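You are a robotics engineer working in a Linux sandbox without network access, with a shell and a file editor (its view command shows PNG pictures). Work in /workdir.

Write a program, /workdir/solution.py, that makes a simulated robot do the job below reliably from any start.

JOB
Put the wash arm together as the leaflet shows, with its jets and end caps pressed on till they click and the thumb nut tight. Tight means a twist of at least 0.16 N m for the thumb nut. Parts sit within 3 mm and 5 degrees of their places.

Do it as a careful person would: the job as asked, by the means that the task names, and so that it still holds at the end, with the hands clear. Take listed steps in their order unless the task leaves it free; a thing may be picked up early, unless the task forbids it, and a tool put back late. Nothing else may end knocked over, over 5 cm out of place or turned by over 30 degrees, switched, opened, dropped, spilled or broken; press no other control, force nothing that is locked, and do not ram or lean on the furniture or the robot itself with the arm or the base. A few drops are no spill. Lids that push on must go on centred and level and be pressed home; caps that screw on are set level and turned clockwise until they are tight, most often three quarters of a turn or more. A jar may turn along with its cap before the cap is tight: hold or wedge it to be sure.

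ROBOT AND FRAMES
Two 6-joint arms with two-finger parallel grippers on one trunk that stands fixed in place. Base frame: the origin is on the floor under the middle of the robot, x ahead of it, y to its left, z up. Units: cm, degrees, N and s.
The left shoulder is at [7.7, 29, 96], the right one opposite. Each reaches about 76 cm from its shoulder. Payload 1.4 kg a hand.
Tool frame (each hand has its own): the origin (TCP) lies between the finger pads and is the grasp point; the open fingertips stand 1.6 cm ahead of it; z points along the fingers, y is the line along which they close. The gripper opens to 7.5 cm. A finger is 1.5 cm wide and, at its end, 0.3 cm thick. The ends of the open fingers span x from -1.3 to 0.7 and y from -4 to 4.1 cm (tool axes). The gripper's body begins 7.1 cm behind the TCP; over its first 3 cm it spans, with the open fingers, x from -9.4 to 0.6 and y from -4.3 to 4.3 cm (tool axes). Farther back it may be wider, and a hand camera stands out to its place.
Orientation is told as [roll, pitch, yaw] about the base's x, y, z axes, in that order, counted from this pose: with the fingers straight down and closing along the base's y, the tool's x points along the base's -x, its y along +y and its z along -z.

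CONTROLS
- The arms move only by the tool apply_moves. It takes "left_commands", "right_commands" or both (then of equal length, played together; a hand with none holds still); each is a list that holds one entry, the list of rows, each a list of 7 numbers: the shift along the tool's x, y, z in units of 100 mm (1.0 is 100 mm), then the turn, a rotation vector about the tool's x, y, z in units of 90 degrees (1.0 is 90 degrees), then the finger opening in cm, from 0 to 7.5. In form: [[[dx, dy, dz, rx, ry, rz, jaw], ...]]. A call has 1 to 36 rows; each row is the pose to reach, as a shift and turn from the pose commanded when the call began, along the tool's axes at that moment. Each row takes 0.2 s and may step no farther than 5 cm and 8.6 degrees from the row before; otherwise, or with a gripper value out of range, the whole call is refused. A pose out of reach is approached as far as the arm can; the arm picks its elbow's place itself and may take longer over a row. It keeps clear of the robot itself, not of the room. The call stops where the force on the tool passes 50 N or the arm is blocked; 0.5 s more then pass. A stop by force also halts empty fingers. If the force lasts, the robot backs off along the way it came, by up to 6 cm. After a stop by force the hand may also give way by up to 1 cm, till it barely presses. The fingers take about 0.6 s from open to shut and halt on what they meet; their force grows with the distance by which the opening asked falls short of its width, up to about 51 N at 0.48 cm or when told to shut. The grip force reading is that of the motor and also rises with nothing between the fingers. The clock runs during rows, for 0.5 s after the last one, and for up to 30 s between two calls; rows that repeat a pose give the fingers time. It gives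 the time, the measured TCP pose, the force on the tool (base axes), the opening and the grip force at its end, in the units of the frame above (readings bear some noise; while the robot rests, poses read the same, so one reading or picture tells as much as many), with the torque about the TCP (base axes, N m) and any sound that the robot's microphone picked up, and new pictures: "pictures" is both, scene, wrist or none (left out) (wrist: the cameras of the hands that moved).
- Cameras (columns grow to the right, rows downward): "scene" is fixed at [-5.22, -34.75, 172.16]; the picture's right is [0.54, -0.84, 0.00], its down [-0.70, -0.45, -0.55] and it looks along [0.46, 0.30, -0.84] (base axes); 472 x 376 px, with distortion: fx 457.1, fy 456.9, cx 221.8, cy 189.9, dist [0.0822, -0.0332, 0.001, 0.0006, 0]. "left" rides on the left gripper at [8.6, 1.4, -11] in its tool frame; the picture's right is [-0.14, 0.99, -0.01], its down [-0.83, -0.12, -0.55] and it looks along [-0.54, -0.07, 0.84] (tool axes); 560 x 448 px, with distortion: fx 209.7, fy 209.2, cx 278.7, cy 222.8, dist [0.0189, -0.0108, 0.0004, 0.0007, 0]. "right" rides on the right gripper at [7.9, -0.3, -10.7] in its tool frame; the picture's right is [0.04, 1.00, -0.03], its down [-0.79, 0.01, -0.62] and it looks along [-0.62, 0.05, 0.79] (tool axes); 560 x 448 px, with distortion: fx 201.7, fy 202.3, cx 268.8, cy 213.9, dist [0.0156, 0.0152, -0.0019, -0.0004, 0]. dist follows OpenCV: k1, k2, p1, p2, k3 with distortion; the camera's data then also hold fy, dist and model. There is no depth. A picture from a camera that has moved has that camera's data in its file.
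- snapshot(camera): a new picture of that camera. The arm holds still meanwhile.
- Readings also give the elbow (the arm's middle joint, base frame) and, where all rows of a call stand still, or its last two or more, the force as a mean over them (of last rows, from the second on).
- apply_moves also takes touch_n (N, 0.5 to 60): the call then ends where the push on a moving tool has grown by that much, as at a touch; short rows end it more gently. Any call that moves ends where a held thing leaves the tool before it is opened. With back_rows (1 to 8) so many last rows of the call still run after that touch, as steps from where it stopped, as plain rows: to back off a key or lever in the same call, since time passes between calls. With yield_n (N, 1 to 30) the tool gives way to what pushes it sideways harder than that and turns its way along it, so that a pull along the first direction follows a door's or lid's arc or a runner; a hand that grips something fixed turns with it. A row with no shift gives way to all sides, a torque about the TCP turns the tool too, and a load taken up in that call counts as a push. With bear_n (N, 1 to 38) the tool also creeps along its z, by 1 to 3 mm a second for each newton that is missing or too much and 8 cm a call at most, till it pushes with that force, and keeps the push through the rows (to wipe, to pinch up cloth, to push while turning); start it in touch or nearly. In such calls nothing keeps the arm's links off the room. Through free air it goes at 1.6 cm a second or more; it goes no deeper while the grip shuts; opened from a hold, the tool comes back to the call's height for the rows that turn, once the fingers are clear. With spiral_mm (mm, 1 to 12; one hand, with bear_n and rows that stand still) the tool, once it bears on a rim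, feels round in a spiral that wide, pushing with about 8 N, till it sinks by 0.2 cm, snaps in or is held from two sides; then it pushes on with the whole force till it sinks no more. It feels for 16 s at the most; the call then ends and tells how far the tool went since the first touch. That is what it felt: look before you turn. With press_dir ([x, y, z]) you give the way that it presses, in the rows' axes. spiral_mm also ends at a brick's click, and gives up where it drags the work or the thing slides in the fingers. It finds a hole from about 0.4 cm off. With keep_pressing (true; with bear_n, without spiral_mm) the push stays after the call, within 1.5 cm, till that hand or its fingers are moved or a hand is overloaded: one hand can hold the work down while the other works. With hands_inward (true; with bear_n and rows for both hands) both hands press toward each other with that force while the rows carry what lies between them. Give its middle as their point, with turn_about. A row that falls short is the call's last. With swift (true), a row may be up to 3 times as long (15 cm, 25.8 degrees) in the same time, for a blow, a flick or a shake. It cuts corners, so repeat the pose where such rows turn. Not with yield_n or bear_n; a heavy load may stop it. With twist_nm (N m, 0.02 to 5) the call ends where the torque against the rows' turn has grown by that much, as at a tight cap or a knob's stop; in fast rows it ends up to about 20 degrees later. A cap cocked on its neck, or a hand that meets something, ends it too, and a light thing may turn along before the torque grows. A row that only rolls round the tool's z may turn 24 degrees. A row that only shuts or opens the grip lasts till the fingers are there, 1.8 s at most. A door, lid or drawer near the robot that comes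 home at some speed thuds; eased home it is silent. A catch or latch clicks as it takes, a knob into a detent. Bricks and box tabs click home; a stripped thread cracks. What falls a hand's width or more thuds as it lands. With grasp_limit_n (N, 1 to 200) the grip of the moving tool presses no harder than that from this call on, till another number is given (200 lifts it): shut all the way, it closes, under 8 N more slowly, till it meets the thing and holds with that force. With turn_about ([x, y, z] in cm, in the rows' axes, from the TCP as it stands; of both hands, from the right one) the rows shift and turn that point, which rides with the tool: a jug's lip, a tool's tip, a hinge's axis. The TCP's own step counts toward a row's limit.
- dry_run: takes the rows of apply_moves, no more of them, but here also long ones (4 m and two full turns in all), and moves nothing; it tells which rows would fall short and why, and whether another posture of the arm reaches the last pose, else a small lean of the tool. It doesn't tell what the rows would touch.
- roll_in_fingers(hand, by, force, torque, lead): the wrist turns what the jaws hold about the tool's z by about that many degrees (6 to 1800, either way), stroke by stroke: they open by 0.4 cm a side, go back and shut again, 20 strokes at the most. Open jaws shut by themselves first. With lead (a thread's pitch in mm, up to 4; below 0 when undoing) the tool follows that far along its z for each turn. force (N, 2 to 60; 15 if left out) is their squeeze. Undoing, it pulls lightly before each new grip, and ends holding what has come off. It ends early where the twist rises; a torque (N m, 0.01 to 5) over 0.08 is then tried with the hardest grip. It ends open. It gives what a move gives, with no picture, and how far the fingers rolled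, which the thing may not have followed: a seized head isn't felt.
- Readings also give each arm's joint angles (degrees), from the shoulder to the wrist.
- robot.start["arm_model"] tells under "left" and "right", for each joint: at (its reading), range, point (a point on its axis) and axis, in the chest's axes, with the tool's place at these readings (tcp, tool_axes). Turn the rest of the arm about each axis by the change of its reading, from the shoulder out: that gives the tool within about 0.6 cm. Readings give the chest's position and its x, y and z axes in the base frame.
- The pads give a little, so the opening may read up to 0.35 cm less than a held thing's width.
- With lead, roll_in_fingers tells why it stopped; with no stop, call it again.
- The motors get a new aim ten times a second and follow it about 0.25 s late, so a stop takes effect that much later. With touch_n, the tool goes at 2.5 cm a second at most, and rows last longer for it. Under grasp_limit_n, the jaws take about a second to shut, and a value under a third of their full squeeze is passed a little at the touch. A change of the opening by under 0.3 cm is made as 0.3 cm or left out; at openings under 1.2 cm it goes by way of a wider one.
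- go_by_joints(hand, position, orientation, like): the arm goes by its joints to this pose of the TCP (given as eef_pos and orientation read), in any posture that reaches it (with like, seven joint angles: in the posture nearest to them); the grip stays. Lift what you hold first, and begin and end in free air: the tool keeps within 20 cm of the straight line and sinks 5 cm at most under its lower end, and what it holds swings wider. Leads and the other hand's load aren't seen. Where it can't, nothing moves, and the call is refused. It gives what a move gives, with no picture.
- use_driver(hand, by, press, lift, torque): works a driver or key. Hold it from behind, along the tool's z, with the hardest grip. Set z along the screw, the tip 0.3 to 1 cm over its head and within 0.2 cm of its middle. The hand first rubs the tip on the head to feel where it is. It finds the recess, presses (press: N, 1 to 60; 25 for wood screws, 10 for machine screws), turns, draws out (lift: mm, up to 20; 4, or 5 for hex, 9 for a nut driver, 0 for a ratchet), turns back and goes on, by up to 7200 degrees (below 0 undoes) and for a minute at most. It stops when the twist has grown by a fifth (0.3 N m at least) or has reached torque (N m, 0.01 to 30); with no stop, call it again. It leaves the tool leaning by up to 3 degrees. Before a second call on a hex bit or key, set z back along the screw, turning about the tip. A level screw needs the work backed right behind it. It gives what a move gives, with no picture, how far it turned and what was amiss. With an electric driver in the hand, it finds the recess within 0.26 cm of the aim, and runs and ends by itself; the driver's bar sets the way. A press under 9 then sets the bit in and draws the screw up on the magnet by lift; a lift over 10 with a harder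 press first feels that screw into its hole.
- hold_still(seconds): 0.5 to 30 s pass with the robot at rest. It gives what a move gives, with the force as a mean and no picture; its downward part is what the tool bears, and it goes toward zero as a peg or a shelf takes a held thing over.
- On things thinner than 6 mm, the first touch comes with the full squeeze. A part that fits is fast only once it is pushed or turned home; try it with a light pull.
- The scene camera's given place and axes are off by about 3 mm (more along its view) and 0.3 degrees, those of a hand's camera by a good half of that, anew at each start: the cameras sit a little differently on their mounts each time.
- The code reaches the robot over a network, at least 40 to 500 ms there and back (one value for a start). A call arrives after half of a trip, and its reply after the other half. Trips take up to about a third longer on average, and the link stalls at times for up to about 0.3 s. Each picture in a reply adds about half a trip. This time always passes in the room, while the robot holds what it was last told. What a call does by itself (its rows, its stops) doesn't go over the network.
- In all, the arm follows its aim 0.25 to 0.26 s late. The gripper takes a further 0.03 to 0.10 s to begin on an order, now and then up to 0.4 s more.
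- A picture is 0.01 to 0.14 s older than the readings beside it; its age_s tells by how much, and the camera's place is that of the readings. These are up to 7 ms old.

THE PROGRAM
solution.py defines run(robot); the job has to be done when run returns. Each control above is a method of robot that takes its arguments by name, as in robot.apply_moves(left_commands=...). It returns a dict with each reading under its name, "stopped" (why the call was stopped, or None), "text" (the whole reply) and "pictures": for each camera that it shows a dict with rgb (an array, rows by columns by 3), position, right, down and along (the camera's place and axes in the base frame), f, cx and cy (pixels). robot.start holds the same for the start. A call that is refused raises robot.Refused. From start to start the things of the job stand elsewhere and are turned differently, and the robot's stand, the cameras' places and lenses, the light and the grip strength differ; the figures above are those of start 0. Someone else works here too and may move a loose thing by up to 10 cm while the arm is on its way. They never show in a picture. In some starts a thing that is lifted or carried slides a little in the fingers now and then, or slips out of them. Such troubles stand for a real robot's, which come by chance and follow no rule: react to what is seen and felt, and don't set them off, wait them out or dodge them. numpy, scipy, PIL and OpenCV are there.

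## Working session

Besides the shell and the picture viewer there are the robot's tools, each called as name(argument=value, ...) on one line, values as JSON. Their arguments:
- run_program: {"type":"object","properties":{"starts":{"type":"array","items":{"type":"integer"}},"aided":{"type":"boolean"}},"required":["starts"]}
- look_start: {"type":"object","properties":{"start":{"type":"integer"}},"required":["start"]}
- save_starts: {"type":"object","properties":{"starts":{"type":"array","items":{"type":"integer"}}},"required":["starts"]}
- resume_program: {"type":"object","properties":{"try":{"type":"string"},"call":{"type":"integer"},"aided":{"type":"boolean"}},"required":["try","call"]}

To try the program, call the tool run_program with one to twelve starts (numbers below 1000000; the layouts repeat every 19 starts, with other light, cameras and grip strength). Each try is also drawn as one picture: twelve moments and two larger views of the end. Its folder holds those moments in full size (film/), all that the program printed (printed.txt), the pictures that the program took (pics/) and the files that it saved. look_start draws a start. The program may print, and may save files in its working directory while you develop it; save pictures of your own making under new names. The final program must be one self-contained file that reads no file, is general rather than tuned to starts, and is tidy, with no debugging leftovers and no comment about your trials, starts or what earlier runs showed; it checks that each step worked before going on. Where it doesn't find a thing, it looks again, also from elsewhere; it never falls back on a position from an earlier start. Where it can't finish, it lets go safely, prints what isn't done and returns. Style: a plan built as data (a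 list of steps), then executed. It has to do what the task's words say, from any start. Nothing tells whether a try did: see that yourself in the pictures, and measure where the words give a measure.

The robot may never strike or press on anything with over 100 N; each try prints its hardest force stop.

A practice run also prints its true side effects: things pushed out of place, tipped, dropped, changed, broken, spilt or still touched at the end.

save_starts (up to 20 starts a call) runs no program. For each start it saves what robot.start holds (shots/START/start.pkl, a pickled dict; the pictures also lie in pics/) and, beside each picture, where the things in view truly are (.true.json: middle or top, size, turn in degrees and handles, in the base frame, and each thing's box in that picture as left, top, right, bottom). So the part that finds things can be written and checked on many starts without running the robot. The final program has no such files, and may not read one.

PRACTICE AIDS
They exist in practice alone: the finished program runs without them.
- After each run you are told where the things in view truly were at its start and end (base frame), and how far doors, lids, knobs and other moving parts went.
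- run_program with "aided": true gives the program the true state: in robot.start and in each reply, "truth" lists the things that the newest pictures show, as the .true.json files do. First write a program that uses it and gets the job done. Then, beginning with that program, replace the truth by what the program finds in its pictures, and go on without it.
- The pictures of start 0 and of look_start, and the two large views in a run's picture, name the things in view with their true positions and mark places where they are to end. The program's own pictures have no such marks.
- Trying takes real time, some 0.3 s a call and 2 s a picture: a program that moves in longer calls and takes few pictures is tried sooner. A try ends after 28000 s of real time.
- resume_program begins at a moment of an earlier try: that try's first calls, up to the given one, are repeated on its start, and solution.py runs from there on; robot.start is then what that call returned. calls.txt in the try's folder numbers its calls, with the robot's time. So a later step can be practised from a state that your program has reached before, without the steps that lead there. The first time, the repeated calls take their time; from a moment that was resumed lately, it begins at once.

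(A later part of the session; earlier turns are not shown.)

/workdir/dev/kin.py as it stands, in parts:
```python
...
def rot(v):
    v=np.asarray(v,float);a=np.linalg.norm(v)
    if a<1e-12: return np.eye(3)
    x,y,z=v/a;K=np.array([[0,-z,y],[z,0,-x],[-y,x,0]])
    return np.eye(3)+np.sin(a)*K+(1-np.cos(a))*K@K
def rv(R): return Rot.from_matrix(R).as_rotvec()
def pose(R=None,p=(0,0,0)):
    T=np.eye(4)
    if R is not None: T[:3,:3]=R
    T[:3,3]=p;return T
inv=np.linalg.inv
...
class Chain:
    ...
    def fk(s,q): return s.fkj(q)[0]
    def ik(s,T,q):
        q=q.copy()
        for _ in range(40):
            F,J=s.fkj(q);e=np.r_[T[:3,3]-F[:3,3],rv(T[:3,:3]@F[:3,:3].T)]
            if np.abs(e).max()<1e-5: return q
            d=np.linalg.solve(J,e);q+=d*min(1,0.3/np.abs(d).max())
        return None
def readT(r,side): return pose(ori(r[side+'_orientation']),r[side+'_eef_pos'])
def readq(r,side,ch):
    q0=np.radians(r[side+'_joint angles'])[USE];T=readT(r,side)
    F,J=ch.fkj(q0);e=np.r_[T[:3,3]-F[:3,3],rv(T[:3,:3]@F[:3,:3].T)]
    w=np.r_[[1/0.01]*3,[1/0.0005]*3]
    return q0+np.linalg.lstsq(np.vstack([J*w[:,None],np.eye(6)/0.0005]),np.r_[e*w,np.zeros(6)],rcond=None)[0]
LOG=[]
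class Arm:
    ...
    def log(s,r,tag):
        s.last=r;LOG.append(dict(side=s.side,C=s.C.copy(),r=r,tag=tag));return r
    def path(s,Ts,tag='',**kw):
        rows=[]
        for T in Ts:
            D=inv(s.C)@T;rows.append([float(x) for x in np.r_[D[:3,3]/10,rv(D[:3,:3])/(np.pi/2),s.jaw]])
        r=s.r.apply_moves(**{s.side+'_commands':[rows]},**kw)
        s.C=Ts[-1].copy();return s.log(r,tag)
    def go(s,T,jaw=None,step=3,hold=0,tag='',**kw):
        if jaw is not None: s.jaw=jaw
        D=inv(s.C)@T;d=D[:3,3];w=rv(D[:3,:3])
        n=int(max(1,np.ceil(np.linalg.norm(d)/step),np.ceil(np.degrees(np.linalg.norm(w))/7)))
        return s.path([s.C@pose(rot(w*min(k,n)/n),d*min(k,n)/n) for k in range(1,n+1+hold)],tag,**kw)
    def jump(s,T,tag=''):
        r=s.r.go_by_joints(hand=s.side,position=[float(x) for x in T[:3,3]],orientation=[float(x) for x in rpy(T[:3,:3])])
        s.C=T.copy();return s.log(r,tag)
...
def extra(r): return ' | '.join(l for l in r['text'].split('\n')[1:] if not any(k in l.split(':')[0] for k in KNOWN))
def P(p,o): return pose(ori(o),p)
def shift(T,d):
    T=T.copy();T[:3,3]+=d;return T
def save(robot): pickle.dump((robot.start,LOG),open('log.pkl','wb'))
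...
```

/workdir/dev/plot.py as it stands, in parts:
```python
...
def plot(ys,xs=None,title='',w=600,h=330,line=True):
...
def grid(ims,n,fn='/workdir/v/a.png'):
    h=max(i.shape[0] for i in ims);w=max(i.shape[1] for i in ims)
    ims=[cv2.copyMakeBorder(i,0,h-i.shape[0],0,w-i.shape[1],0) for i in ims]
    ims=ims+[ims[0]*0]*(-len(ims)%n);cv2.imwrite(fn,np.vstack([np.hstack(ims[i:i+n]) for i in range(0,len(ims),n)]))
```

View /workdir/v/a.png

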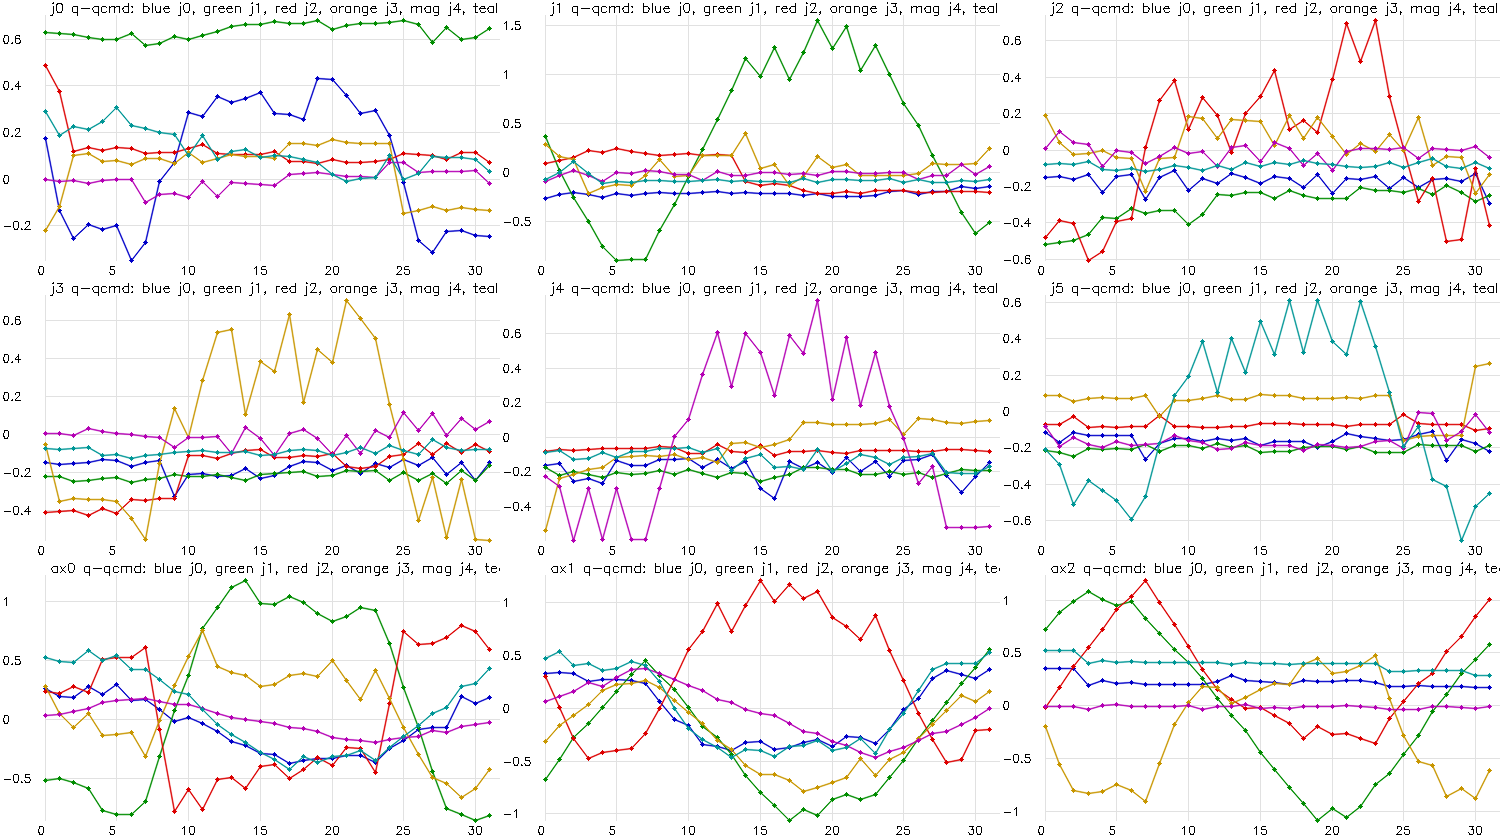

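```bash
cd /workdir && cat > solution.py <<'EOF'
import sys;sys.path.insert(0,'/workdir/dev')
from kin import *
def ok(A,T):
    q=A.ch.ik(T,A.ch.at)
    return q is not None and (q>A.ch.lim[:,0]+.08).all() and (q<A.ch.lim[:,1]-.08).all() and q[2]>np.radians(22)
def run(robot):
    rng=np.random.default_rng(0)
    th=robot.start['truth']
    W=[t for t in th if t['name']=='wash arm'][0];c=np.array(W['centre']);c[2]=W['foot_top_z'][0];a=np.radians(W['yaw']);u=np.array([np.cos(a),np.sin(a),0])
    arms=[Arm(robot,'left'),Arm(robot,'right')]
    for A,sg in zip(arms,(1,-1)):
        A.park=P([26,45*sg,97],[0,0,0]);A.jump(A.park)
    A.go(A.C,pictures='scene',tag='scene')
    for A,sg in zip(arms,(1,-1)):
        b=np.array([6,30*sg]);n=0
        while n<26:
            x=rng.uniform(-16,16);p=c+u*x+[rng.uniform(-2,6),0,rng.uniform(7,13) if abs(x)>9 else rng.uniform(12,15)]
            az=np.degrees(np.arctan2(p[1]-b[1],p[0]-b[0]))
            T=P(p,[0,-rng.uniform(0,25),az+rng.uniform(-45,45)])
            up=shift(T,[0,0,c[2]+14-p[2]])
            if not(ok(A,T) and ok(A,up)): continue
            n+=1
            A.go(up,jaw=float(rng.choice([0,2,3,4,7.5])));A.go(T,hold=3,pictures='wrist',tag='view')
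            if n in (5,15):
                q0=A.ch.ik(T,A.q)
                for j in range(6):
                    for s in (1,-1):
                        if n==5:
                            A.path([A.ch.fk(q0+np.radians(np.eye(6)[j]*s*v)) for v in (1,2,2,1.5,1,.5,0,0,0)],pictures='wrist',tag=f'back{j}')
                if sg==1:
                  for mode,(amp,N,rep) in enumerate([(2,12,1),(2,30,1),(4,30,1),(2,17,2)]):
                    for k in range(8):
                        q1=q0+np.radians(rng.normal(0,.3,6))
                        db=np.radians([.4,1.1,.8,.7,.7,.7])
                        A.path([A.ch.fk(q1+db*amp*(1-i/N)*(-1)**i) for i in range(N+1) for _ in range(rep)],tag=f'dith{mode}')
            A.go(up)
        for t in th:
            if t['name'] in('wash arm','wash arm leaflet') or 'tray' in t['name'] or (t['centre'][1]-c[1])*sg<0: continue
            for dx,dz,lean in ((0,4,12),(4,4,20)) if 'jet' not in t['name'] else ((0,4,12),):
                p=np.array(t['centre'])+[dx,0,dz];az=np.degrees(np.arctan2(p[1]-b[1],p[0]-b[0]))
                T=P(p,[0,-lean,az])
                if not ok(A,T): continue
                if A.C[2,3]>c[2]+8: A.go(shift(T,[-3,0,c[2]+14-p[2]]))
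                A.go(T,jaw=4,hold=2,pictures='wrist',tag=t['name'])
        A.go(shift(A.C,[-3,0,8]));A.go(A.park)
    save(robot)
    for l in LOG:
        if 'reach' in l['r']['text'] or l['r']['stopped']: print(l['tag'],extra(l['r']))
EOF
```

```text
(no output)
```

run_program(starts=[14,7,11], aided=true)

```text
start 14: the program crashed; ended at 60 s after 30 calls; force stops 0; side effects: none; picture: runs/004_start14/film.png
truly, at the start (base frame, cm): wash arm middle [50.5, -0.6, 77.6], turned -78.0 degrees; bearing sleeve middle [51.0, 26.9, 74.7], turned 68.0 degrees; rinse arm middle [48.0, 35.3, 74.6], turned 118.0 degrees; thrust ring middle [58.9, -29.3, 74.3], turned -21.0 degrees; wash jet middle [42.4, -29.6, 74.6], turned 10.0 degrees; wash jet middle [40.0, -35.0, 74.6], turned -50.0 degrees; wash jet middle [41.4, -22.2, 74.6], turned 14.0 degrees; wash jet middle [53.6, -26.4, 74.6], turned 6.0 degrees; wash jet middle [52.0, -29.5, 74.6], turned -105.0 degrees; wash jet middle [56.3, -35.7, 74.6], turned 110.0 degrees; wide jet middle [46.7, -30.3, 74.6], turned 105.0 degrees; wide jet middle [50.5, -33.5, 74.6], turned 142.0 degrees; end cap middle [46.5, -24.6, 74.5], turned -47.0 degrees; end cap middle [43.0, 25.9, 74.5], turned -112.0 degrees; thumb nut middle [56.7, 34.0, 74.5], turned -127.0 degrees; rinse arm tray middle [49.0, 32.6, 73.9], turned -70.0 degrees
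truly, at the end (base frame, cm): wash arm middle [50.5, -0.6, 77.6], turned -78.0 degrees; rinse arm middle [48.0, 35.3, 74.6], turned 118.0 degrees; thrust ring middle [58.9, -29.3, 74.3], turned -21.0 degrees; wash jet middle [42.4, -29.6, 74.6], turned 10.0 degrees; wash jet middle [40.0, -35.0, 74.6], turned -50.0 degrees; wash jet middle [41.4, -22.2, 74.6], turned 14.0 degrees; wash jet middle [53.6, -26.4, 74.6], turned 6.0 degrees; wash jet middle [52.0, -29.5, 74.6], turned -105.0 degrees; wash jet middle [56.3, -35.7, 74.6], turned 110.0 degrees; wide jet middle [46.7, -30.3, 74.6], turned 105.0 degrees; wide jet middle [50.5, -33.5, 74.6], turned 142.0 degrees; end cap middle [46.5, -24.6, 74.5], turned -47.0 degrees; end cap middle [43.0, 25.9, 74.5], turned -112.0 degrees; thumb nut middle [56.7, 34.0, 74.5], turned -127.0 degrees; rinse arm tray middle [49.0, 32.6, 73.9], turned -70.0 degrees; wash arm leaflet middle [79.0, 5.1, 86.0], turned -90.0 degrees
Traceback (most recent call last):
  File "solution.py", line 35, in run
    A.path([A.ch.fk(q1+db*amp*(1-i/N)*(-1)**i) for i in range(N+1) for _ in range(rep)],tag=f'dith{mode}')
    ~~~~~~^^^^^^^^^^^^^^^^^^^^^^^^^^^^^^^^^^^^^^^^^^^^^^^^^^^^^^^^^^^^^^^^^^^^^^^^^^^^^^^^^^^^^^^^^^^^^^^^
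  File "/workdir/dev/kin.py", line 60, in path
    r=s.r.apply_moves(**{s.side+'_commands':[rows]},**kw)
Refused: row 2 steps farther than a row can; nothing moved

start 7: the program crashed; ended at 58 s after 30 calls; force stops 0; side effects: none; picture: runs/004_start7/film.png
truly, at the start (base frame, cm): wash arm middle [46.5, -2.1, 77.6], turned -107.0 degrees; bearing sleeve middle [39.5, -26.6, 74.7], turned 76.0 degrees; rinse arm middle [47.8, 33.2, 74.7], turned 89.0 degrees; thrust ring middle [39.1, 27.3, 74.3], turned -51.0 degrees; wash jet middle [35.9, -27.8, 74.6], turned 159.0 degrees; wash jet middle [35.5, -38.1, 74.6], turned -159.0 degrees; wash jet middle [40.5, -31.1, 74.6], turned -67.0 degrees; wash jet middle [45.5, -25.6, 74.6], turned 7.0 degrees; wash jet middle [45.8, -34.2, 74.6], turned 170.0 degrees; wash jet middle [47.7, -38.5, 74.6], turned -73.0 degrees; wide jet middle [36.1, -33.1, 74.6], turned -20.0 degrees; wide jet middle [51.9, -36.0, 74.6], turned -102.0 degrees; end cap middle [46.1, 23.9, 74.5], turned 14.0 degrees; end cap middle [51.0, -32.3, 74.5], turned -26.0 degrees; thumb nut middle [57.1, 25.0, 74.6], turned 0.0 degrees; jet tray middle [44.2, -31.8, 74.0], turned -91.0 degrees
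truly, at the end (base frame, cm): wash arm middle [46.5, -2.1, 77.6], turned -107.0 degrees; bearing sleeve middle [39.5, -26.6, 74.7], turned 76.0 degrees; rinse arm middle [47.8, 33.2, 74.7], turned 89.0 degrees; thrust ring middle [39.1, 27.3, 74.3], turned -51.0 degrees; wash jet middle [35.9, -27.8, 74.6], turned 159.0 degrees; wash jet middle [35.5, -38.1, 74.6], turned -159.0 degrees; wash jet middle [40.5, -31.1, 74.6], turned -67.0 degrees; wash jet middle [45.5, -25.6, 74.6], turned 7.0 degrees; wash jet middle [45.8, -34.2, 74.6], turned 170.0 degrees; wash jet middle [47.7, -38.5, 74.6], turned -73.0 degrees; wide jet middle [36.1, -33.1, 74.6], turned -20.0 degrees; wide jet middle [51.9, -36.0, 74.6], turned -102.0 degrees; end cap middle [46.1, 23.9, 74.5], turned 14.0 degrees; end cap middle [51.0, -32.3, 74.5], turned -26.0 degrees; thumb nut middle [57.1, 25.0, 74.6], turned 0.0 degrees; rinse arm tray middle [50.0, 30.3, 74.0], turned -87.0 degrees
Traceback (most recent call last):
  File "solution.py", line 35, in run
    A.path([A.ch.fk(q1+db*amp*(1-i/N)*(-1)**i) for i in range(N+1) for _ in range(rep)],tag=f'dith{mode}')
    ~~~~~~^^^^^^^^^^^^^^^^^^^^^^^^^^^^^^^^^^^^^^^^^^^^^^^^^^^^^^^^^^^^^^^^^^^^^^^^^^^^^^^^^^^^^^^^^^^^^^^^
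  File "/workdir/dev/kin.py", line 60, in path
    r=s.r.apply_moves(**{s.side+'_commands':[rows]},**kw)
Refused: row 2 steps farther than a row can; nothing moved

start 11: the program crashed; ended at 60 s after 30 calls; force stops 0; side effects: none; picture: runs/004_start11/film.png
truly, at the start (base frame, cm): wash arm middle [45.5, 5.1, 79.0], turned -108.0 degrees; bearing sleeve middle [55.9, -24.6, 76.2], turned 170.0 degrees; rinse arm middle [41.7, 40.0, 76.1], turned 97.0 degrees; thrust ring middle [44.8, 30.1, 75.8], turned 98.0 degrees; wash jet middle [52.6, -32.1, 76.1], turned -116.0 degrees; wash jet middle [38.9, -35.7, 76.1], turned 160.0 degrees; wash jet middle [43.4, -28.9, 76.1], turned 30.0 degrees; wash jet middle [51.8, -20.1, 76.1], turned -93.0 degrees; wash jet middle [51.3, -27.7, 76.1], turned 124.0 degrees; wash jet middle [38.1, -27.3, 76.1], turned -68.0 degrees; wide jet middle [58.1, -28.7, 76.1], turned 88.0 degrees; wide jet middle [38.1, -20.6, 76.1], turned -5.0 degrees; end cap middle [43.9, -23.5, 76.0], turned 86.0 degrees; end cap middle [33.2, 28.1, 76.0], turned 73.0 degrees; thumb nut middle [49.5, 30.5, 76.0], turned 29.0 degrees; rinse arm tray middle [41.6, 34.3, 75.4], turned -86.0 degrees
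truly, at the end (base frame, cm): wash arm middle [45.5, 5.1, 79.0], turned -108.0 degrees; bearing sleeve middle [55.9, -24.6, 76.2], turned 170.0 degrees; rinse arm middle [41.7, 40.0, 76.1], turned 97.0 degrees; wash jet middle [52.6, -32.1, 76.1], turned -116.0 degrees; wash jet middle [38.9, -35.7, 76.1], turned 160.0 degrees; wash jet middle [43.4, -28.9, 76.1], turned 30.0 degrees; wash jet middle [51.8, -20.1, 76.1], turned -93.0 degrees; wash jet middle [51.3, -27.7, 76.1], turned 124.0 degrees; wash jet middle [38.1, -27.3, 76.1], turned -68.0 degrees; wide jet middle [58.1, -28.7, 76.1], turned 88.0 degrees; wide jet middle [38.1, -20.6, 76.1], turned -5.0 degrees; end cap middle [43.9, -23.5, 76.0], turned 86.0 degrees; thumb nut middle [49.5, 30.5, 76.0], turned 29.0 degrees; jet tray middle [48.1, -26.6, 75.4], turned -82.0 degrees; wash arm leaflet middle [73.0, 5.9, 88.0], turned -83.0 degrees; rinse arm tray middle [41.6, 34.3, 75.4], turned -86.0 degrees
Traceback (most recent call last):
  File "solution.py", line 35, in run
    A.path([A.ch.fk(q1+db*amp*(1-i/N)*(-1)**i) for i in range(N+1) for _ in range(rep)],tag=f'dith{mode}')
    ~~~~~~^^^^^^^^^^^^^^^^^^^^^^^^^^^^^^^^^^^^^^^^^^^^^^^^^^^^^^^^^^^^^^^^^^^^^^^^^^^^^^^^^^^^^^^^^^^^^^^^
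  File "/workdir/dev/kin.py", line 60, in path
    r=s.r.apply_moves(**{s.side+'_commands':[rows]},**kw)
Refused: row 2 steps farther than a row can; nothing moved
```

```bash
ls /workdir/runs
```

```text
002_start0
003_start0
004_start11
004_start14
004_start7
```

```bash
cd /workdir && sed -i 's/(4,30,1)/(1.4,30,1)/; s/db=np.radians(\[.4,1.1,.8,.7,.7,.7\])/db=np.radians([.4,1.1,-.8,.7,.7,.7])/' solution.py && rm -rf runs/004*
```

```text
(no output)
```

run_program(starts=[14,7,11], aided=true)

```text
start 14: the program ran to its end; ended at 771 s after 273 calls; force stops 0; side effects: none; picture: runs/005_start14/film.png
truly, at the start (base frame, cm): wash arm middle [50.5, -0.6, 77.6], turned -78.0 degrees; bearing sleeve middle [51.0, 26.9, 74.7], turned 68.0 degrees; rinse arm middle [48.0, 35.3, 74.6], turned 118.0 degrees; thrust ring middle [58.9, -29.3, 74.3], turned -21.0 degrees; wash jet middle [42.4, -29.6, 74.6], turned 10.0 degrees; wash jet middle [40.0, -35.0, 74.6], turned -50.0 degrees; wash jet middle [41.4, -22.2, 74.6], turned 14.0 degrees; wash jet middle [53.6, -26.4, 74.6], turned 6.0 degrees; wash jet middle [52.0, -29.5, 74.6], turned -105.0 degrees; wash jet middle [56.3, -35.7, 74.6], turned 110.0 degrees; wide jet middle [46.7, -30.3, 74.6], turned 105.0 degrees; wide jet middle [50.5, -33.5, 74.6], turned 142.0 degrees; end cap middle [46.5, -24.6, 74.5], turned -47.0 degrees; end cap middle [43.0, 25.9, 74.5], turned -112.0 degrees; thumb nut middle [56.7, 34.0, 74.5], turned -127.0 degrees; rinse arm tray middle [49.0, 32.6, 73.9], turned -70.0 degrees
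truly, at the end (base frame, cm): wash arm middle [50.5, -0.6, 77.6], turned -78.0 degrees; bearing sleeve middle [51.0, 26.9, 74.7], turned 68.0 degrees; rinse arm middle [48.0, 35.3, 74.6], turned 118.0 degrees; thrust ring middle [58.9, -29.3, 74.3], turned -21.0 degrees; wash jet middle [42.4, -29.6, 74.6], turned 10.0 degrees; wash jet middle [40.0, -35.0, 74.6], turned -50.0 degrees; wash jet middle [41.4, -22.2, 74.6], turned 14.0 degrees; wash jet middle [53.6, -26.4, 74.6], turned 6.0 degrees; wash jet middle [52.0, -29.5, 74.6], turned -105.0 degrees; wash jet middle [56.3, -35.7, 74.6], turned 110.0 degrees; wide jet middle [46.7, -30.3, 74.6], turned 105.0 degrees; wide jet middle [50.5, -33.5, 74.6], turned 142.0 degrees; end cap middle [46.5, -24.6, 74.5], turned -47.0 degrees; end cap middle [43.0, 25.9, 74.5], turned -112.0 degrees; thumb nut middle [56.7, 34.0, 74.5], turned -127.0 degrees; rinse arm tray middle [49.0, 32.6, 73.9], turned -70.0 degrees

start 7: the program ran to its end; ended at 746 s after 273 calls; force stops 0; side effects: none; picture: runs/005_start7/film.png
truly, at the start (base frame, cm): wash arm middle [46.5, -2.1, 77.6], turned -107.0 degrees; bearing sleeve middle [39.5, -26.6, 74.7], turned 76.0 degrees; rinse arm middle [47.8, 33.2, 74.7], turned 89.0 degrees; thrust ring middle [39.1, 27.3, 74.3], turned -51.0 degrees; wash jet middle [35.9, -27.8, 74.6], turned 159.0 degrees; wash jet middle [35.5, -38.1, 74.6], turned -159.0 degrees; wash jet middle [40.5, -31.1, 74.6], turned -67.0 degrees; wash jet middle [45.5, -25.6, 74.6], turned 7.0 degrees; wash jet middle [45.8, -34.2, 74.6], turned 170.0 degrees; wash jet middle [47.7, -38.5, 74.6], turned -73.0 degrees; wide jet middle [36.1, -33.1, 74.6], turned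 -20.0 degrees; wide jet middle [51.9, -36.0, 74.6], turned -102.0 degrees; end cap middle [46.1, 23.9, 74.5], turned 14.0 degrees; end cap middle [51.0, -32.3, 74.5], turned -26.0 degrees; thumb nut middle [57.1, 25.0, 74.6], turned 0.0 degrees; jet tray middle [44.2, -31.8, 74.0], turned -91.0 degrees
truly, at the end (base frame, cm): wash arm middle [46.5, -2.1, 77.6], turned -107.0 degrees; bearing sleeve middle [39.5, -26.6, 74.7], turned 76.0 degrees; rinse arm middle [47.8, 33.2, 74.7], turned 89.0 degrees; thrust ring middle [39.1, 27.3, 74.3], turned -51.0 degrees; wash jet middle [35.9, -27.8, 74.6], turned 159.0 degrees; wash jet middle [35.5, -38.1, 74.6], turned -159.0 degrees; wash jet middle [40.5, -31.1, 74.6], turned -67.0 degrees; wash jet middle [45.5, -25.6, 74.6], turned 7.0 degrees; wash jet middle [41.5, -36.8, 74.6], turned -106.0 degrees; wide jet middle [36.1, -33.1, 74.6], turned -20.0 degrees; wide jet middle [51.9, -36.0, 74.6], turned -102.0 degrees; end cap middle [46.1, 23.9, 74.5], turned 14.0 degrees; end cap middle [51.0, -32.3, 74.5], turned -26.0 degrees; thumb nut middle [57.1, 25.0, 74.6], turned 0.0 degrees; jet tray middle [44.2, -31.8, 74.0], turned -91.0 degrees; rinse arm tray middle [50.0, 30.3, 74.0], turned -87.0 degrees

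start 11: the program ran to its end; ended at 770 s after 273 calls; force stops 0; side effects: none; picture: runs/005_start11/film.png
truly, at the start (base frame, cm): wash arm middle [45.5, 5.1, 79.0], turned -108.0 degrees; bearing sleeve middle [55.9, -24.6, 76.2], turned 170.0 degrees; rinse arm middle [41.7, 40.0, 76.1], turned 97.0 degrees; thrust ring middle [44.8, 30.1, 75.8], turned 98.0 degrees; wash jet middle [52.6, -32.1, 76.1], turned -116.0 degrees; wash jet middle [38.9, -35.7, 76.1], turned 160.0 degrees; wash jet middle [43.4, -28.9, 76.1], turned 30.0 degrees; wash jet middle [51.8, -20.1, 76.1], turned -93.0 degrees; wash jet middle [51.3, -27.7, 76.1], turned 124.0 degrees; wash jet middle [38.1, -27.3, 76.1], turned -68.0 degrees; wide jet middle [58.1, -28.7, 76.1], turned 88.0 degrees; wide jet middle [38.1, -20.6, 76.1], turned -5.0 degrees; end cap middle [43.9, -23.5, 76.0], turned 86.0 degrees; end cap middle [33.2, 28.1, 76.0], turned 73.0 degrees; thumb nut middle [49.5, 30.5, 76.0], turned 29.0 degrees; rinse arm tray middle [41.6, 34.3, 75.4], turned -86.0 degrees
truly, at the end (base frame, cm): wash arm middle [45.5, 5.1, 79.0], turned -108.0 degrees; bearing sleeve middle [55.9, -24.6, 76.2], turned 170.0 degrees; rinse arm middle [40.2, 34.3, 76.1], turned 96.0 degrees; thrust ring middle [44.8, 30.1, 75.8], turned 98.0 degrees; wash jet middle [52.6, -32.1, 76.1], turned -116.0 degrees; wash jet middle [38.9, -35.7, 76.1], turned 160.0 degrees; wash jet middle [43.4, -28.9, 76.1], turned 30.0 degrees; wash jet middle [51.8, -20.1, 76.1], turned -93.0 degrees; wash jet middle [51.3, -27.7, 76.1], turned 124.0 degrees; wash jet middle [38.1, -27.3, 76.1], turned -68.0 degrees; wide jet middle [58.1, -28.7, 76.1], turned 88.0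 degrees; wide jet middle [38.1, -20.6, 76.1], turned -5.0 degrees; end cap middle [43.9, -23.5, 76.0], turned 86.0 degrees; end cap middle [33.2, 28.1, 76.0], turned 73.0 degrees; thumb nut middle [49.5, 30.5, 76.0], turned 29.0 degrees; rinse arm tray middle [41.6, 34.3, 75.4], turned -86.0 degrees
```

```bash
cd /workdir; ls runs; cat > dev/a1.py <<'EOF'
import sys,glob;sys.path.insert(0,'/workdir/dev')
from kin import *
for f in sorted(glob.glob('runs/005*/log.pkl')):
    st,L=pickle.load(open(f,'rb'))
    ch=Chain(st,'left')
    for m in range(4):
        S=[l for l in L if l['tag']==f'dith{m}']
        Q=np.degrees([readq(l['r'],'left',ch)-ch.ik(l['C'],ch.at) for l in S])
        E=np.array([(readT(l['r'],'left')-l['C'])[:3,3] for l in S])
        sd=lambda a:np.sqrt((a[:8].var(0,ddof=1)+a[8:].var(0,ddof=1))/2).round(2)
        print(f[5:16],m,'mean',Q.mean(0).round(2),'sd',sd(Q),'xyz',E.mean(0).round(2),sd(E))
EOF
python3 dev/a1.py
```

```text
002_start0
003_start0
005_start11
005_start14
005_start7
005_start11 0 mean [0.01 0.23 0.06 0.03 0.06 0.04] sd [0.04 0.13 0.14 0.18 0.08 0.1 ] xyz [-0.07  0.06 -0.22] [0.04 0.04 0.09]
005_start11 1 mean [ 0.01  0.16 -0.04  0.07  0.05  0.01] sd [0.04 0.08 0.23 0.23 0.07 0.1 ] xyz [-0.03  0.03 -0.11] [0.03 0.03 0.08]
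005_start11 2 mean [0.01 0.19 0.01 0.07 0.06 0.02] sd [0.04 0.09 0.18 0.19 0.06 0.1 ] xyz [-0.05  0.05 -0.17] [0.06 0.04 0.1 ]
005_start11 3 mean [0.02 0.17 0.08 0.01 0.06 0.02] sd [0.04 0.09 0.13 0.19 0.07 0.07] xyz [-0.06  0.04 -0.19] [0.05 0.05 0.07]
005_start14 0 mean [ 0.01  0.09  0.19  0.01 -0.04 -0.01] sd [0.06 0.32 0.73 0.42 0.07 0.07] xyz [-0.1   0.02 -0.17] [0.09 0.08 0.29]
005_start14 1 mean [ 0.03  0.07  0.06  0.03 -0.04 -0.02] sd [0.04 0.26 0.66 0.41 0.05 0.11] xyz [-0.06 -0.01 -0.09] [0.08 0.06 0.3 ]
005_start14 2 mean [ 0.05  0.06  0.08  0.07 -0.04 -0.04] sd [0.06 0.21 0.31 0.17 0.07 0.09] xyz [-0.09 -0.02 -0.1 ] [0.06 0.05 0.24]
005_start14 3 mean [ 0.05  0.12  0.1  -0.02  0.02  0.  ] sd [0.03 0.18 0.51 0.33 0.1  0.05] xyz [-0.05 -0.01 -0.15] [0.08 0.06 0.26]
005_start7/ 0 mean [ 0.01  0.24 -0.03  0.19  0.06 -0.08] sd [0.08 0.15 0.21 0.19 0.08 0.1 ] xyz [-0.1   0.05 -0.21] [0.04 0.07 0.09]
005_start7/ 1 mean [ 0.02  0.2   0.05  0.09  0.01 -0.02] sd [0.04 0.12 0.17 0.13 0.07 0.08] xyz [-0.11  0.03 -0.2 ] [0.06 0.05 0.09]
005_start7/ 2 mean [ 0.02  0.18  0.04  0.09 -0.01 -0.02] sd [0.04 0.09 0.17 0.11 0.07 0.1 ] xyz [-0.09  0.01 -0.18] [0.07 0.04 0.1 ]
005_start7/ 3 mean [ 0.03  0.19  0.17 -0.02  0.1   0.  ] sd [0.04 0.18 0.27 0.17 0.08 0.09] xyz [-0.11  0.05 -0.24] [0.1  0.06 0.15]
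```

```bash
cd /workdir
cat > dev/a2.py <<'EOF'
import sys,glob;sys.path.insert(0,'/workdir/dev')
from kin import *
from plot import *
ims=[]
for f in sorted(glob.glob('runs/005*/log.pkl')):
    st,L=pickle.load(open(f,'rb'))
    for name in ['wash jet','wide jet','end cap','bearing sleeve','thrust ring','thumb nut','rinse arm']:
        best=None
        for l in L:
            if l['tag']!=name: continue
            p=l['r']['pictures'][l['side']]
            for t in l['r']['truth']:
                if t['name']==name:
                    d=np.array(t['centre'])-p['position'];z=d@p['along'];u=p['cx']+p['f']*(d@p['right'])/z;v=p['cy']+p['f']*(d@p['down'])/z
                    sc=np.hypot(u-280,v-190)
                    if best is None or sc<best[0]: best=(sc,u,v,p,t)
        if best is None: ims.append(np.zeros((270,270,3),np.uint8));continue
        _,u,v,p,t=best
        a=cv2.getRectSubPix(p['rgb'],(66,66),(int(u)+.5,int(v)+.5))[::-1,::-1,::-1]
        ims.append(cv2.resize(a,(270,270),interpolation=cv2.INTER_CUBIC))
print(t)
grid(ims,7)
EOF
python3 dev/a2.py
```

```text
{'name': 'rinse arm', 'centre': [47.8, 33.2, 74.7], 'size': [3.2, 25.7, 1.8], 'yaw': 89.0, 'tilt': 0, 'foot_top_z': [73.8, 75.6]}
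```

View /workdir/v/a.png

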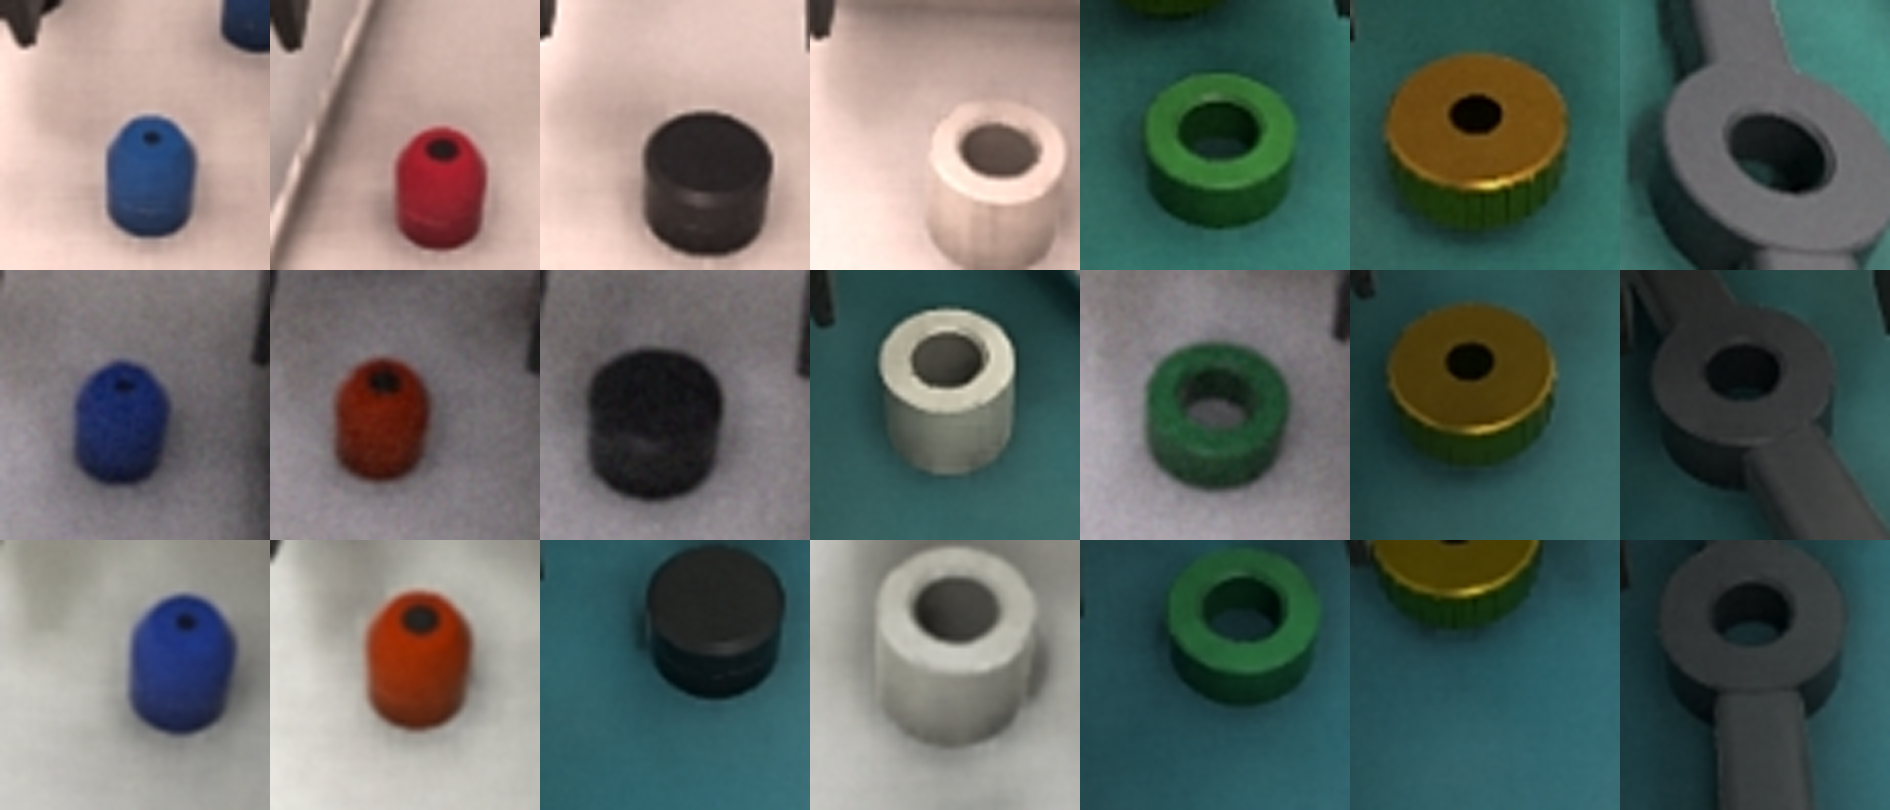

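```bash
cd /workdir && cat > dev/a2.py <<'EOF'
import sys,glob;sys.path.insert(0,'/workdir/dev')
from kin import *
from plot import *
ims=[]
for f in sorted(glob.glob('runs/005*/log.pkl')):
    st,L=pickle.load(open(f,'rb'))
    V=[l for l in L if l['tag']=='view']
    for l in [V[3],V[30],V[41]]:
        ims.append(np.ascontiguousarray(l['r']['pictures'][l['side']]['rgb'][::-1,::-1,::-1][100:]))
grid(ims,3)
EOF
python3 dev/a2.py
```

```text
(no output)
```

View /workdir/v/a.png

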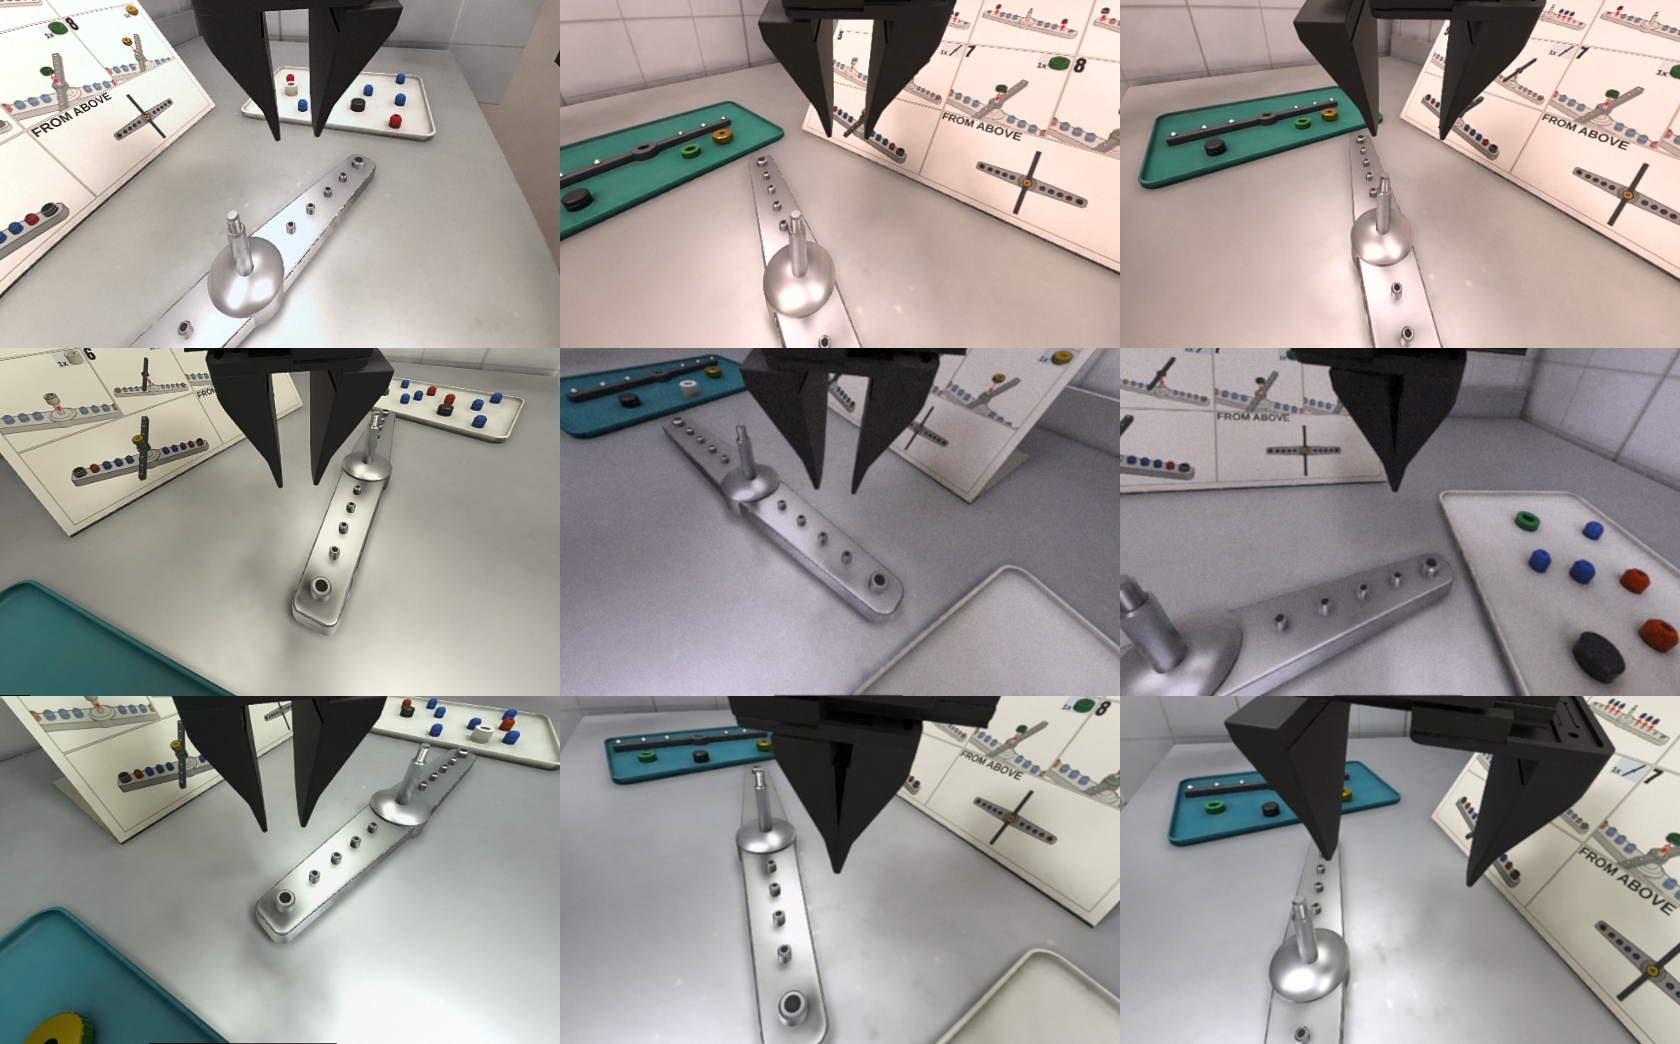

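```bash
cd /workdir && cat > dev/vis.py <<'EOF'
import cv2
from kin import *
class Cam:
    def __init__(s,p):
        s.rgb=p['rgb'];s.f=np.array([p['f'],p.get('fy',p['f'])]);s.c=np.array([p['cx'],p['cy']]);s.dist=np.array(p.get('dist',np.zeros(5)),float)
        s.T=pose(Rot.from_matrix(np.c_[p['right'],p['down'],p['along']]).as_matrix(),p['position']);s.T0=s.T.copy()
    def project(s,X,T=None):
        T=s.T if T is None else T
        d=(np.asarray(X,float)-T[:3,3])@T[:3,:3];z=np.maximum(d[...,2],.1)
        x=np.clip(d[...,0]/z,-3,3);y=np.clip(d[...,1]/z,-3,3);r=np.minimum(x*x+y*y,3.5);k1,k2,p1,p2,k3=s.dist
        g=1+r*(k1+r*(k2+r*k3))
        return np.stack([x*g+2*p1*x*y+p2*(r+2*x*x),y*g+p1*(r+2*y*y)+2*p2*x*y],-1)*s.f+s.c
    def ray(s,uv):
        uv=np.asarray(uv,float)
        n=cv2.undistortPointsIter(((uv.reshape(-1,1,2)-s.c)/s.f),np.eye(3),s.dist,None,None,(3,30,1e-8)).reshape(uv.shape)
        d=np.concatenate([n,np.ones(uv.shape[:-1]+(1,))],-1);return d/np.linalg.norm(d,axis=-1,keepdims=True)
def sample(img,uv): return cv2.remap(img,uv.astype(np.float32),None,cv2.INTER_LINEAR,borderMode=cv2.BORDER_REPLICATE)
EOF
cat > dev/sfm.py <<'EOF'
# feature-based bundle adjustment -> true camera poses (up to a rigid transform)
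import sys,glob;sys.path.insert(0,'/workdir/dev')
from vis import *
from scipy.optimize import least_squares
import scipy.sparse as sp, scipy.sparse.linalg as spl
f=sys.argv[1]
st,L=pickle.load(open(f+'/log.pkl','rb'))
ch={s:Chain(st,s) for s in('left','right')}
V=[l for l in L if l['side'] in l['r'].get('pictures',{})]
sift=cv2.SIFT_create(1500,contrastThreshold=.02,enable_precise_upscale=True)
for l in V:
    c=l['cam']=Cam(l['r']['pictures'][l['side']]);l['q']=readq(l['r'],l['side'],ch[l['side']]);l['M']=inv(ch[l['side']].fk(l['q']))@c.T
    g=cv2.cvtColor(c.rgb,cv2.COLOR_RGB2GRAY)
    m=cv2.morphologyEx((cv2.blur(g,(3,3))<62).astype(np.uint8),cv2.MORPH_OPEN,np.ones((7,7)));m=cv2.dilate(m,np.ones((21,21)))
    k,d=sift.detectAndCompute(g,1-m);l['uv']=np.array([a.pt for a in k]);l['d']=np.sqrt(d/d.sum(1,keepdims=True));l['ray']=c.ray(l['uv'])
pairs=[]
for i,a in enumerate(V):
    for j,b in enumerate(V[:i]):
        if a['cam'].T[:3,2]@b['cam'].T[:3,2]<.5: continue
        S=a['d']@b['d'].T;k=S.argmax(1);n=np.arange(len(k));s1=S[n,k];mut=S.argmax(0)[k]==n;S[n,k]=0;s2=S.max(1)
        g=mut&(1-s1<.5*(1-s2))
        if g.sum()<20: continue
        ra,rb=a['ray'][g],b['ray'][k[g]]
        H,inl=cv2.findHomography(ra[:,:2]/ra[:,2:],rb[:,:2]/rb[:,2:],cv2.RANSAC,.008)
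        if H is None or inl.sum()<15: continue
        pairs.append((i,j,n[g],k[g],inl.ravel()>0))
print(len(V),len(pairs))
def ba(tracks,its):
    ci=np.array([i for t in tracks for i,k in t]);pi=np.array([n for n,t in enumerate(tracks) for _ in t]);ray=np.array([V[i]['ray'][k] for t in tracks for i,k in t])
    T=np.array([l['cam'].T for l in V]);T0=np.array([l['cam'].T0 for l in V]);N=len(V);M=len(tracks)
    d=np.einsum('nij,nj->ni',T[ci,:3,:3],ray);A=np.eye(3)-d[:,:,None]*d[:,None,:]*.9999
    AA=np.zeros((M,3,3));bb=np.zeros((M,3));np.add.at(AA,pi,A);np.add.at(bb,pi,np.einsum('nij,nj->ni',A,T[ci,:3,3]+40*d));X=np.linalg.solve(AA,bb[...,None])[...,0]
    sk=lambda v:np.cross(np.eye(3)[None],v[:,None,:])
    for it in range(its):
        d=np.einsum('nij,nj->ni',T[ci,:3,:3],ray);v=X[pi]-T[ci,:3,3];r=np.linalg.norm(v,axis=1);u=v/r[:,None];e=(u-d)*230
        sc=max(.7,10*.6**it);w=1/np.sqrt(1+(e**2).sum(1)/sc**2)/sc
        B=(np.eye(3)-u[:,:,None]*u[:,None,:])/r[:,None,None]
        J=np.concatenate([-B,sk(d),B],2)*(230*w)[:,None,None]
        cols=np.concatenate([ci[:,None]*6+np.arange(6),N*6+pi[:,None]*3+np.arange(3)],1)
        J=sp.csr_matrix((J.ravel(),(np.repeat(np.arange(3*len(ci)),9),np.repeat(cols,3,0).ravel())),shape=(3*len(ci),N*6+M*3))
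        pw=np.r_[np.tile([1/1.**2]*3+[1/.06**2]*3,N),np.full(3*M,1/20.**2)]
        pe=np.r_[np.concatenate([np.r_[a[:3,3]-b[:3,3],rv(a[:3,:3]@b[:3,:3].T)] for a,b in zip(T,T0)]),np.zeros(3*M)]
        H=(J.T@J+sp.diags(pw)).tocsr();g=-J.T@(e*w[:,None]).ravel()-pw*pe
        n=6*N;D=H[n:,n:].tobsr((3,3));Di=sp.bsr_matrix((np.linalg.inv(D.data),D.indices,D.indptr));W=H[:n,n:]
        xc=np.linalg.solve((H[:n,:n]-W@Di@W.T).toarray(),g[:n]-W@(Di@g[n:]));xp=Di@(g[n:]-W.T@xc)
        X+=xp.reshape(-1,3)
        for t,x in zip(T,xc.reshape(-1,6)): t[:3,3]+=x[:3];t[:3,:3]=rot(x[3:])@t[:3,:3]
    en=np.linalg.norm(e,axis=1);print(M,len(ci),'median px',np.median(en))
    for i,(l,t) in enumerate(zip(V,T)): l['cam'].T=t;l['n']=((ci==i)&(en<1)).sum()
def mk(sel):
    par={}
    def fd(x):
        while par.setdefault(x,x)!=x: par[x]=par[par[x]];x=par[x]
        return x
    for p in pairs:
        g=sel(p)
        for a,b in zip(p[2][g],p[3][g]): par[fd((p[0],a))]=fd((p[1],b))
    G={}
    for x in list(par): G.setdefault(fd(x),[]).append(x)
    return [t for t in G.values() if len(t)>2 and len({i for i,k in t})>.8*len(t)]
ba(mk(lambda p:p[4]),20)
def epi(p):
    A,B=V[p[0]]['cam'].T,V[p[1]]['cam'].T;a=V[p[0]]['ray'][p[2]]@A[:3,:3].T;b=V[p[1]]['ray'][p[3]]@B[:3,:3].T
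    n=np.cross(a,B[:3,3]-A[:3,3]);return (np.abs((n*b).sum(1))/np.linalg.norm(n,axis=1)<.005)&((a*b).sum(1)>np.cos(min(1.,np.linalg.norm(B[:3,3]-A[:3,3])/25+.01)))
ba(mk(epi),20)
pickle.dump((st,[{k:l[k] for k in('cam','q','M','side','tag','n','C','r')} for l in V]),open(f+'/sfm.pkl','wb'))
for side in ch:
    S=[l for l in V if l['side']==side and l['n']>40];c=ch[side]
    def res(x,l):
        T=pose(rot(x[9:12]),x[6:9])@c.fk(l['q']+x[:6])@l['M'];return np.r_[T[:3,3]-l['cam'].T[:3,3],np.degrees(rv(T[:3,:3]@l['cam'].T[:3,:3].T))]
    w=np.array([1,1,1,.3,.3,.3])
    x=least_squares(lambda x:np.concatenate([res(x,l)*w for l in S]+[x[6:]*.1]),np.zeros(12)).x
    print(side,len(S),'offsets',np.degrees(x[:6]),x[6:9],np.degrees(x[9:]),'rms',np.std([res(x,l) for l in S],0),'mount',S[0]['M'][:3,3])
EOF
for s in 14 7 11; do time python3 dev/sfm.py runs/005_start$s; done 2>&1 | grep -v -e '^$' -e user -e sys
```

```text
96 1503
2364 20432 median px 0.14601769206226695
2608 21749 median px 0.17052025939146995
left 45 offsets [-2.835  1.348  0.294  0.594  1.237  1.685] [0.297 1.122 0.061] [ 0.201 -0.921 -3.481] rms [0.075 0.112 0.066 0.123 0.074 0.137] mount [  8.385   1.051 -10.928]
right 48 offsets [-0.675  0.935 -0.038 -0.723  2.415  1.077] [-0.079  0.34   0.541] [ 0.473 -0.337  1.165] rms [0.086 0.106 0.065 0.117 0.087 0.128] mount [  8.485  -1.101 -11.074]
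real	0m17.895s
96 1480
2253 20404 median px 0.11681316618882939
2429 20530 median px 0.13105627160669375
left 45 offsets [-15.946   2.746  -6.072  10.618  -1.033  -2.047] [ 0.958  0.96  -5.194] [  0.173  -4.935 -15.21 ] rms [0.297 0.307 0.167 0.146 0.219 0.287] mount [  8.06    0.907 -10.681]
right 49 offsets [-16.746   2.002  -0.375   3.618  -0.983   0.795] [ 2.715 -4.285 -3.956] [-1.526 -5.953 16.808] rms [0.124 0.227 0.136 0.198 0.149 0.147] mount [  8.252  -1.33  -10.971]
real	0m16.350s
96 1668
2557 21745 median px 0.13880913828532535
2847 22704 median px 0.16864726587618728
left 45 offsets [ 7.808  0.13  -0.255 -1.522 -0.431  1.246] [ 0.022 -1.013  2.004] [-0.149  2.528  7.889] rms [0.139 0.191 0.1   0.204 0.151 0.191] mount [  8.42    1.358 -10.79 ]
right 50 offsets [11.065  0.327  3.506 -8.798  1.061  0.463] [ 0.19  -0.319  3.993] [ -0.314   2.706 -10.215] rms [0.197 0.179 0.173 0.201 0.228 0.329] mount [  8.62   -0.346 -10.954]
real	0m18.960s
```

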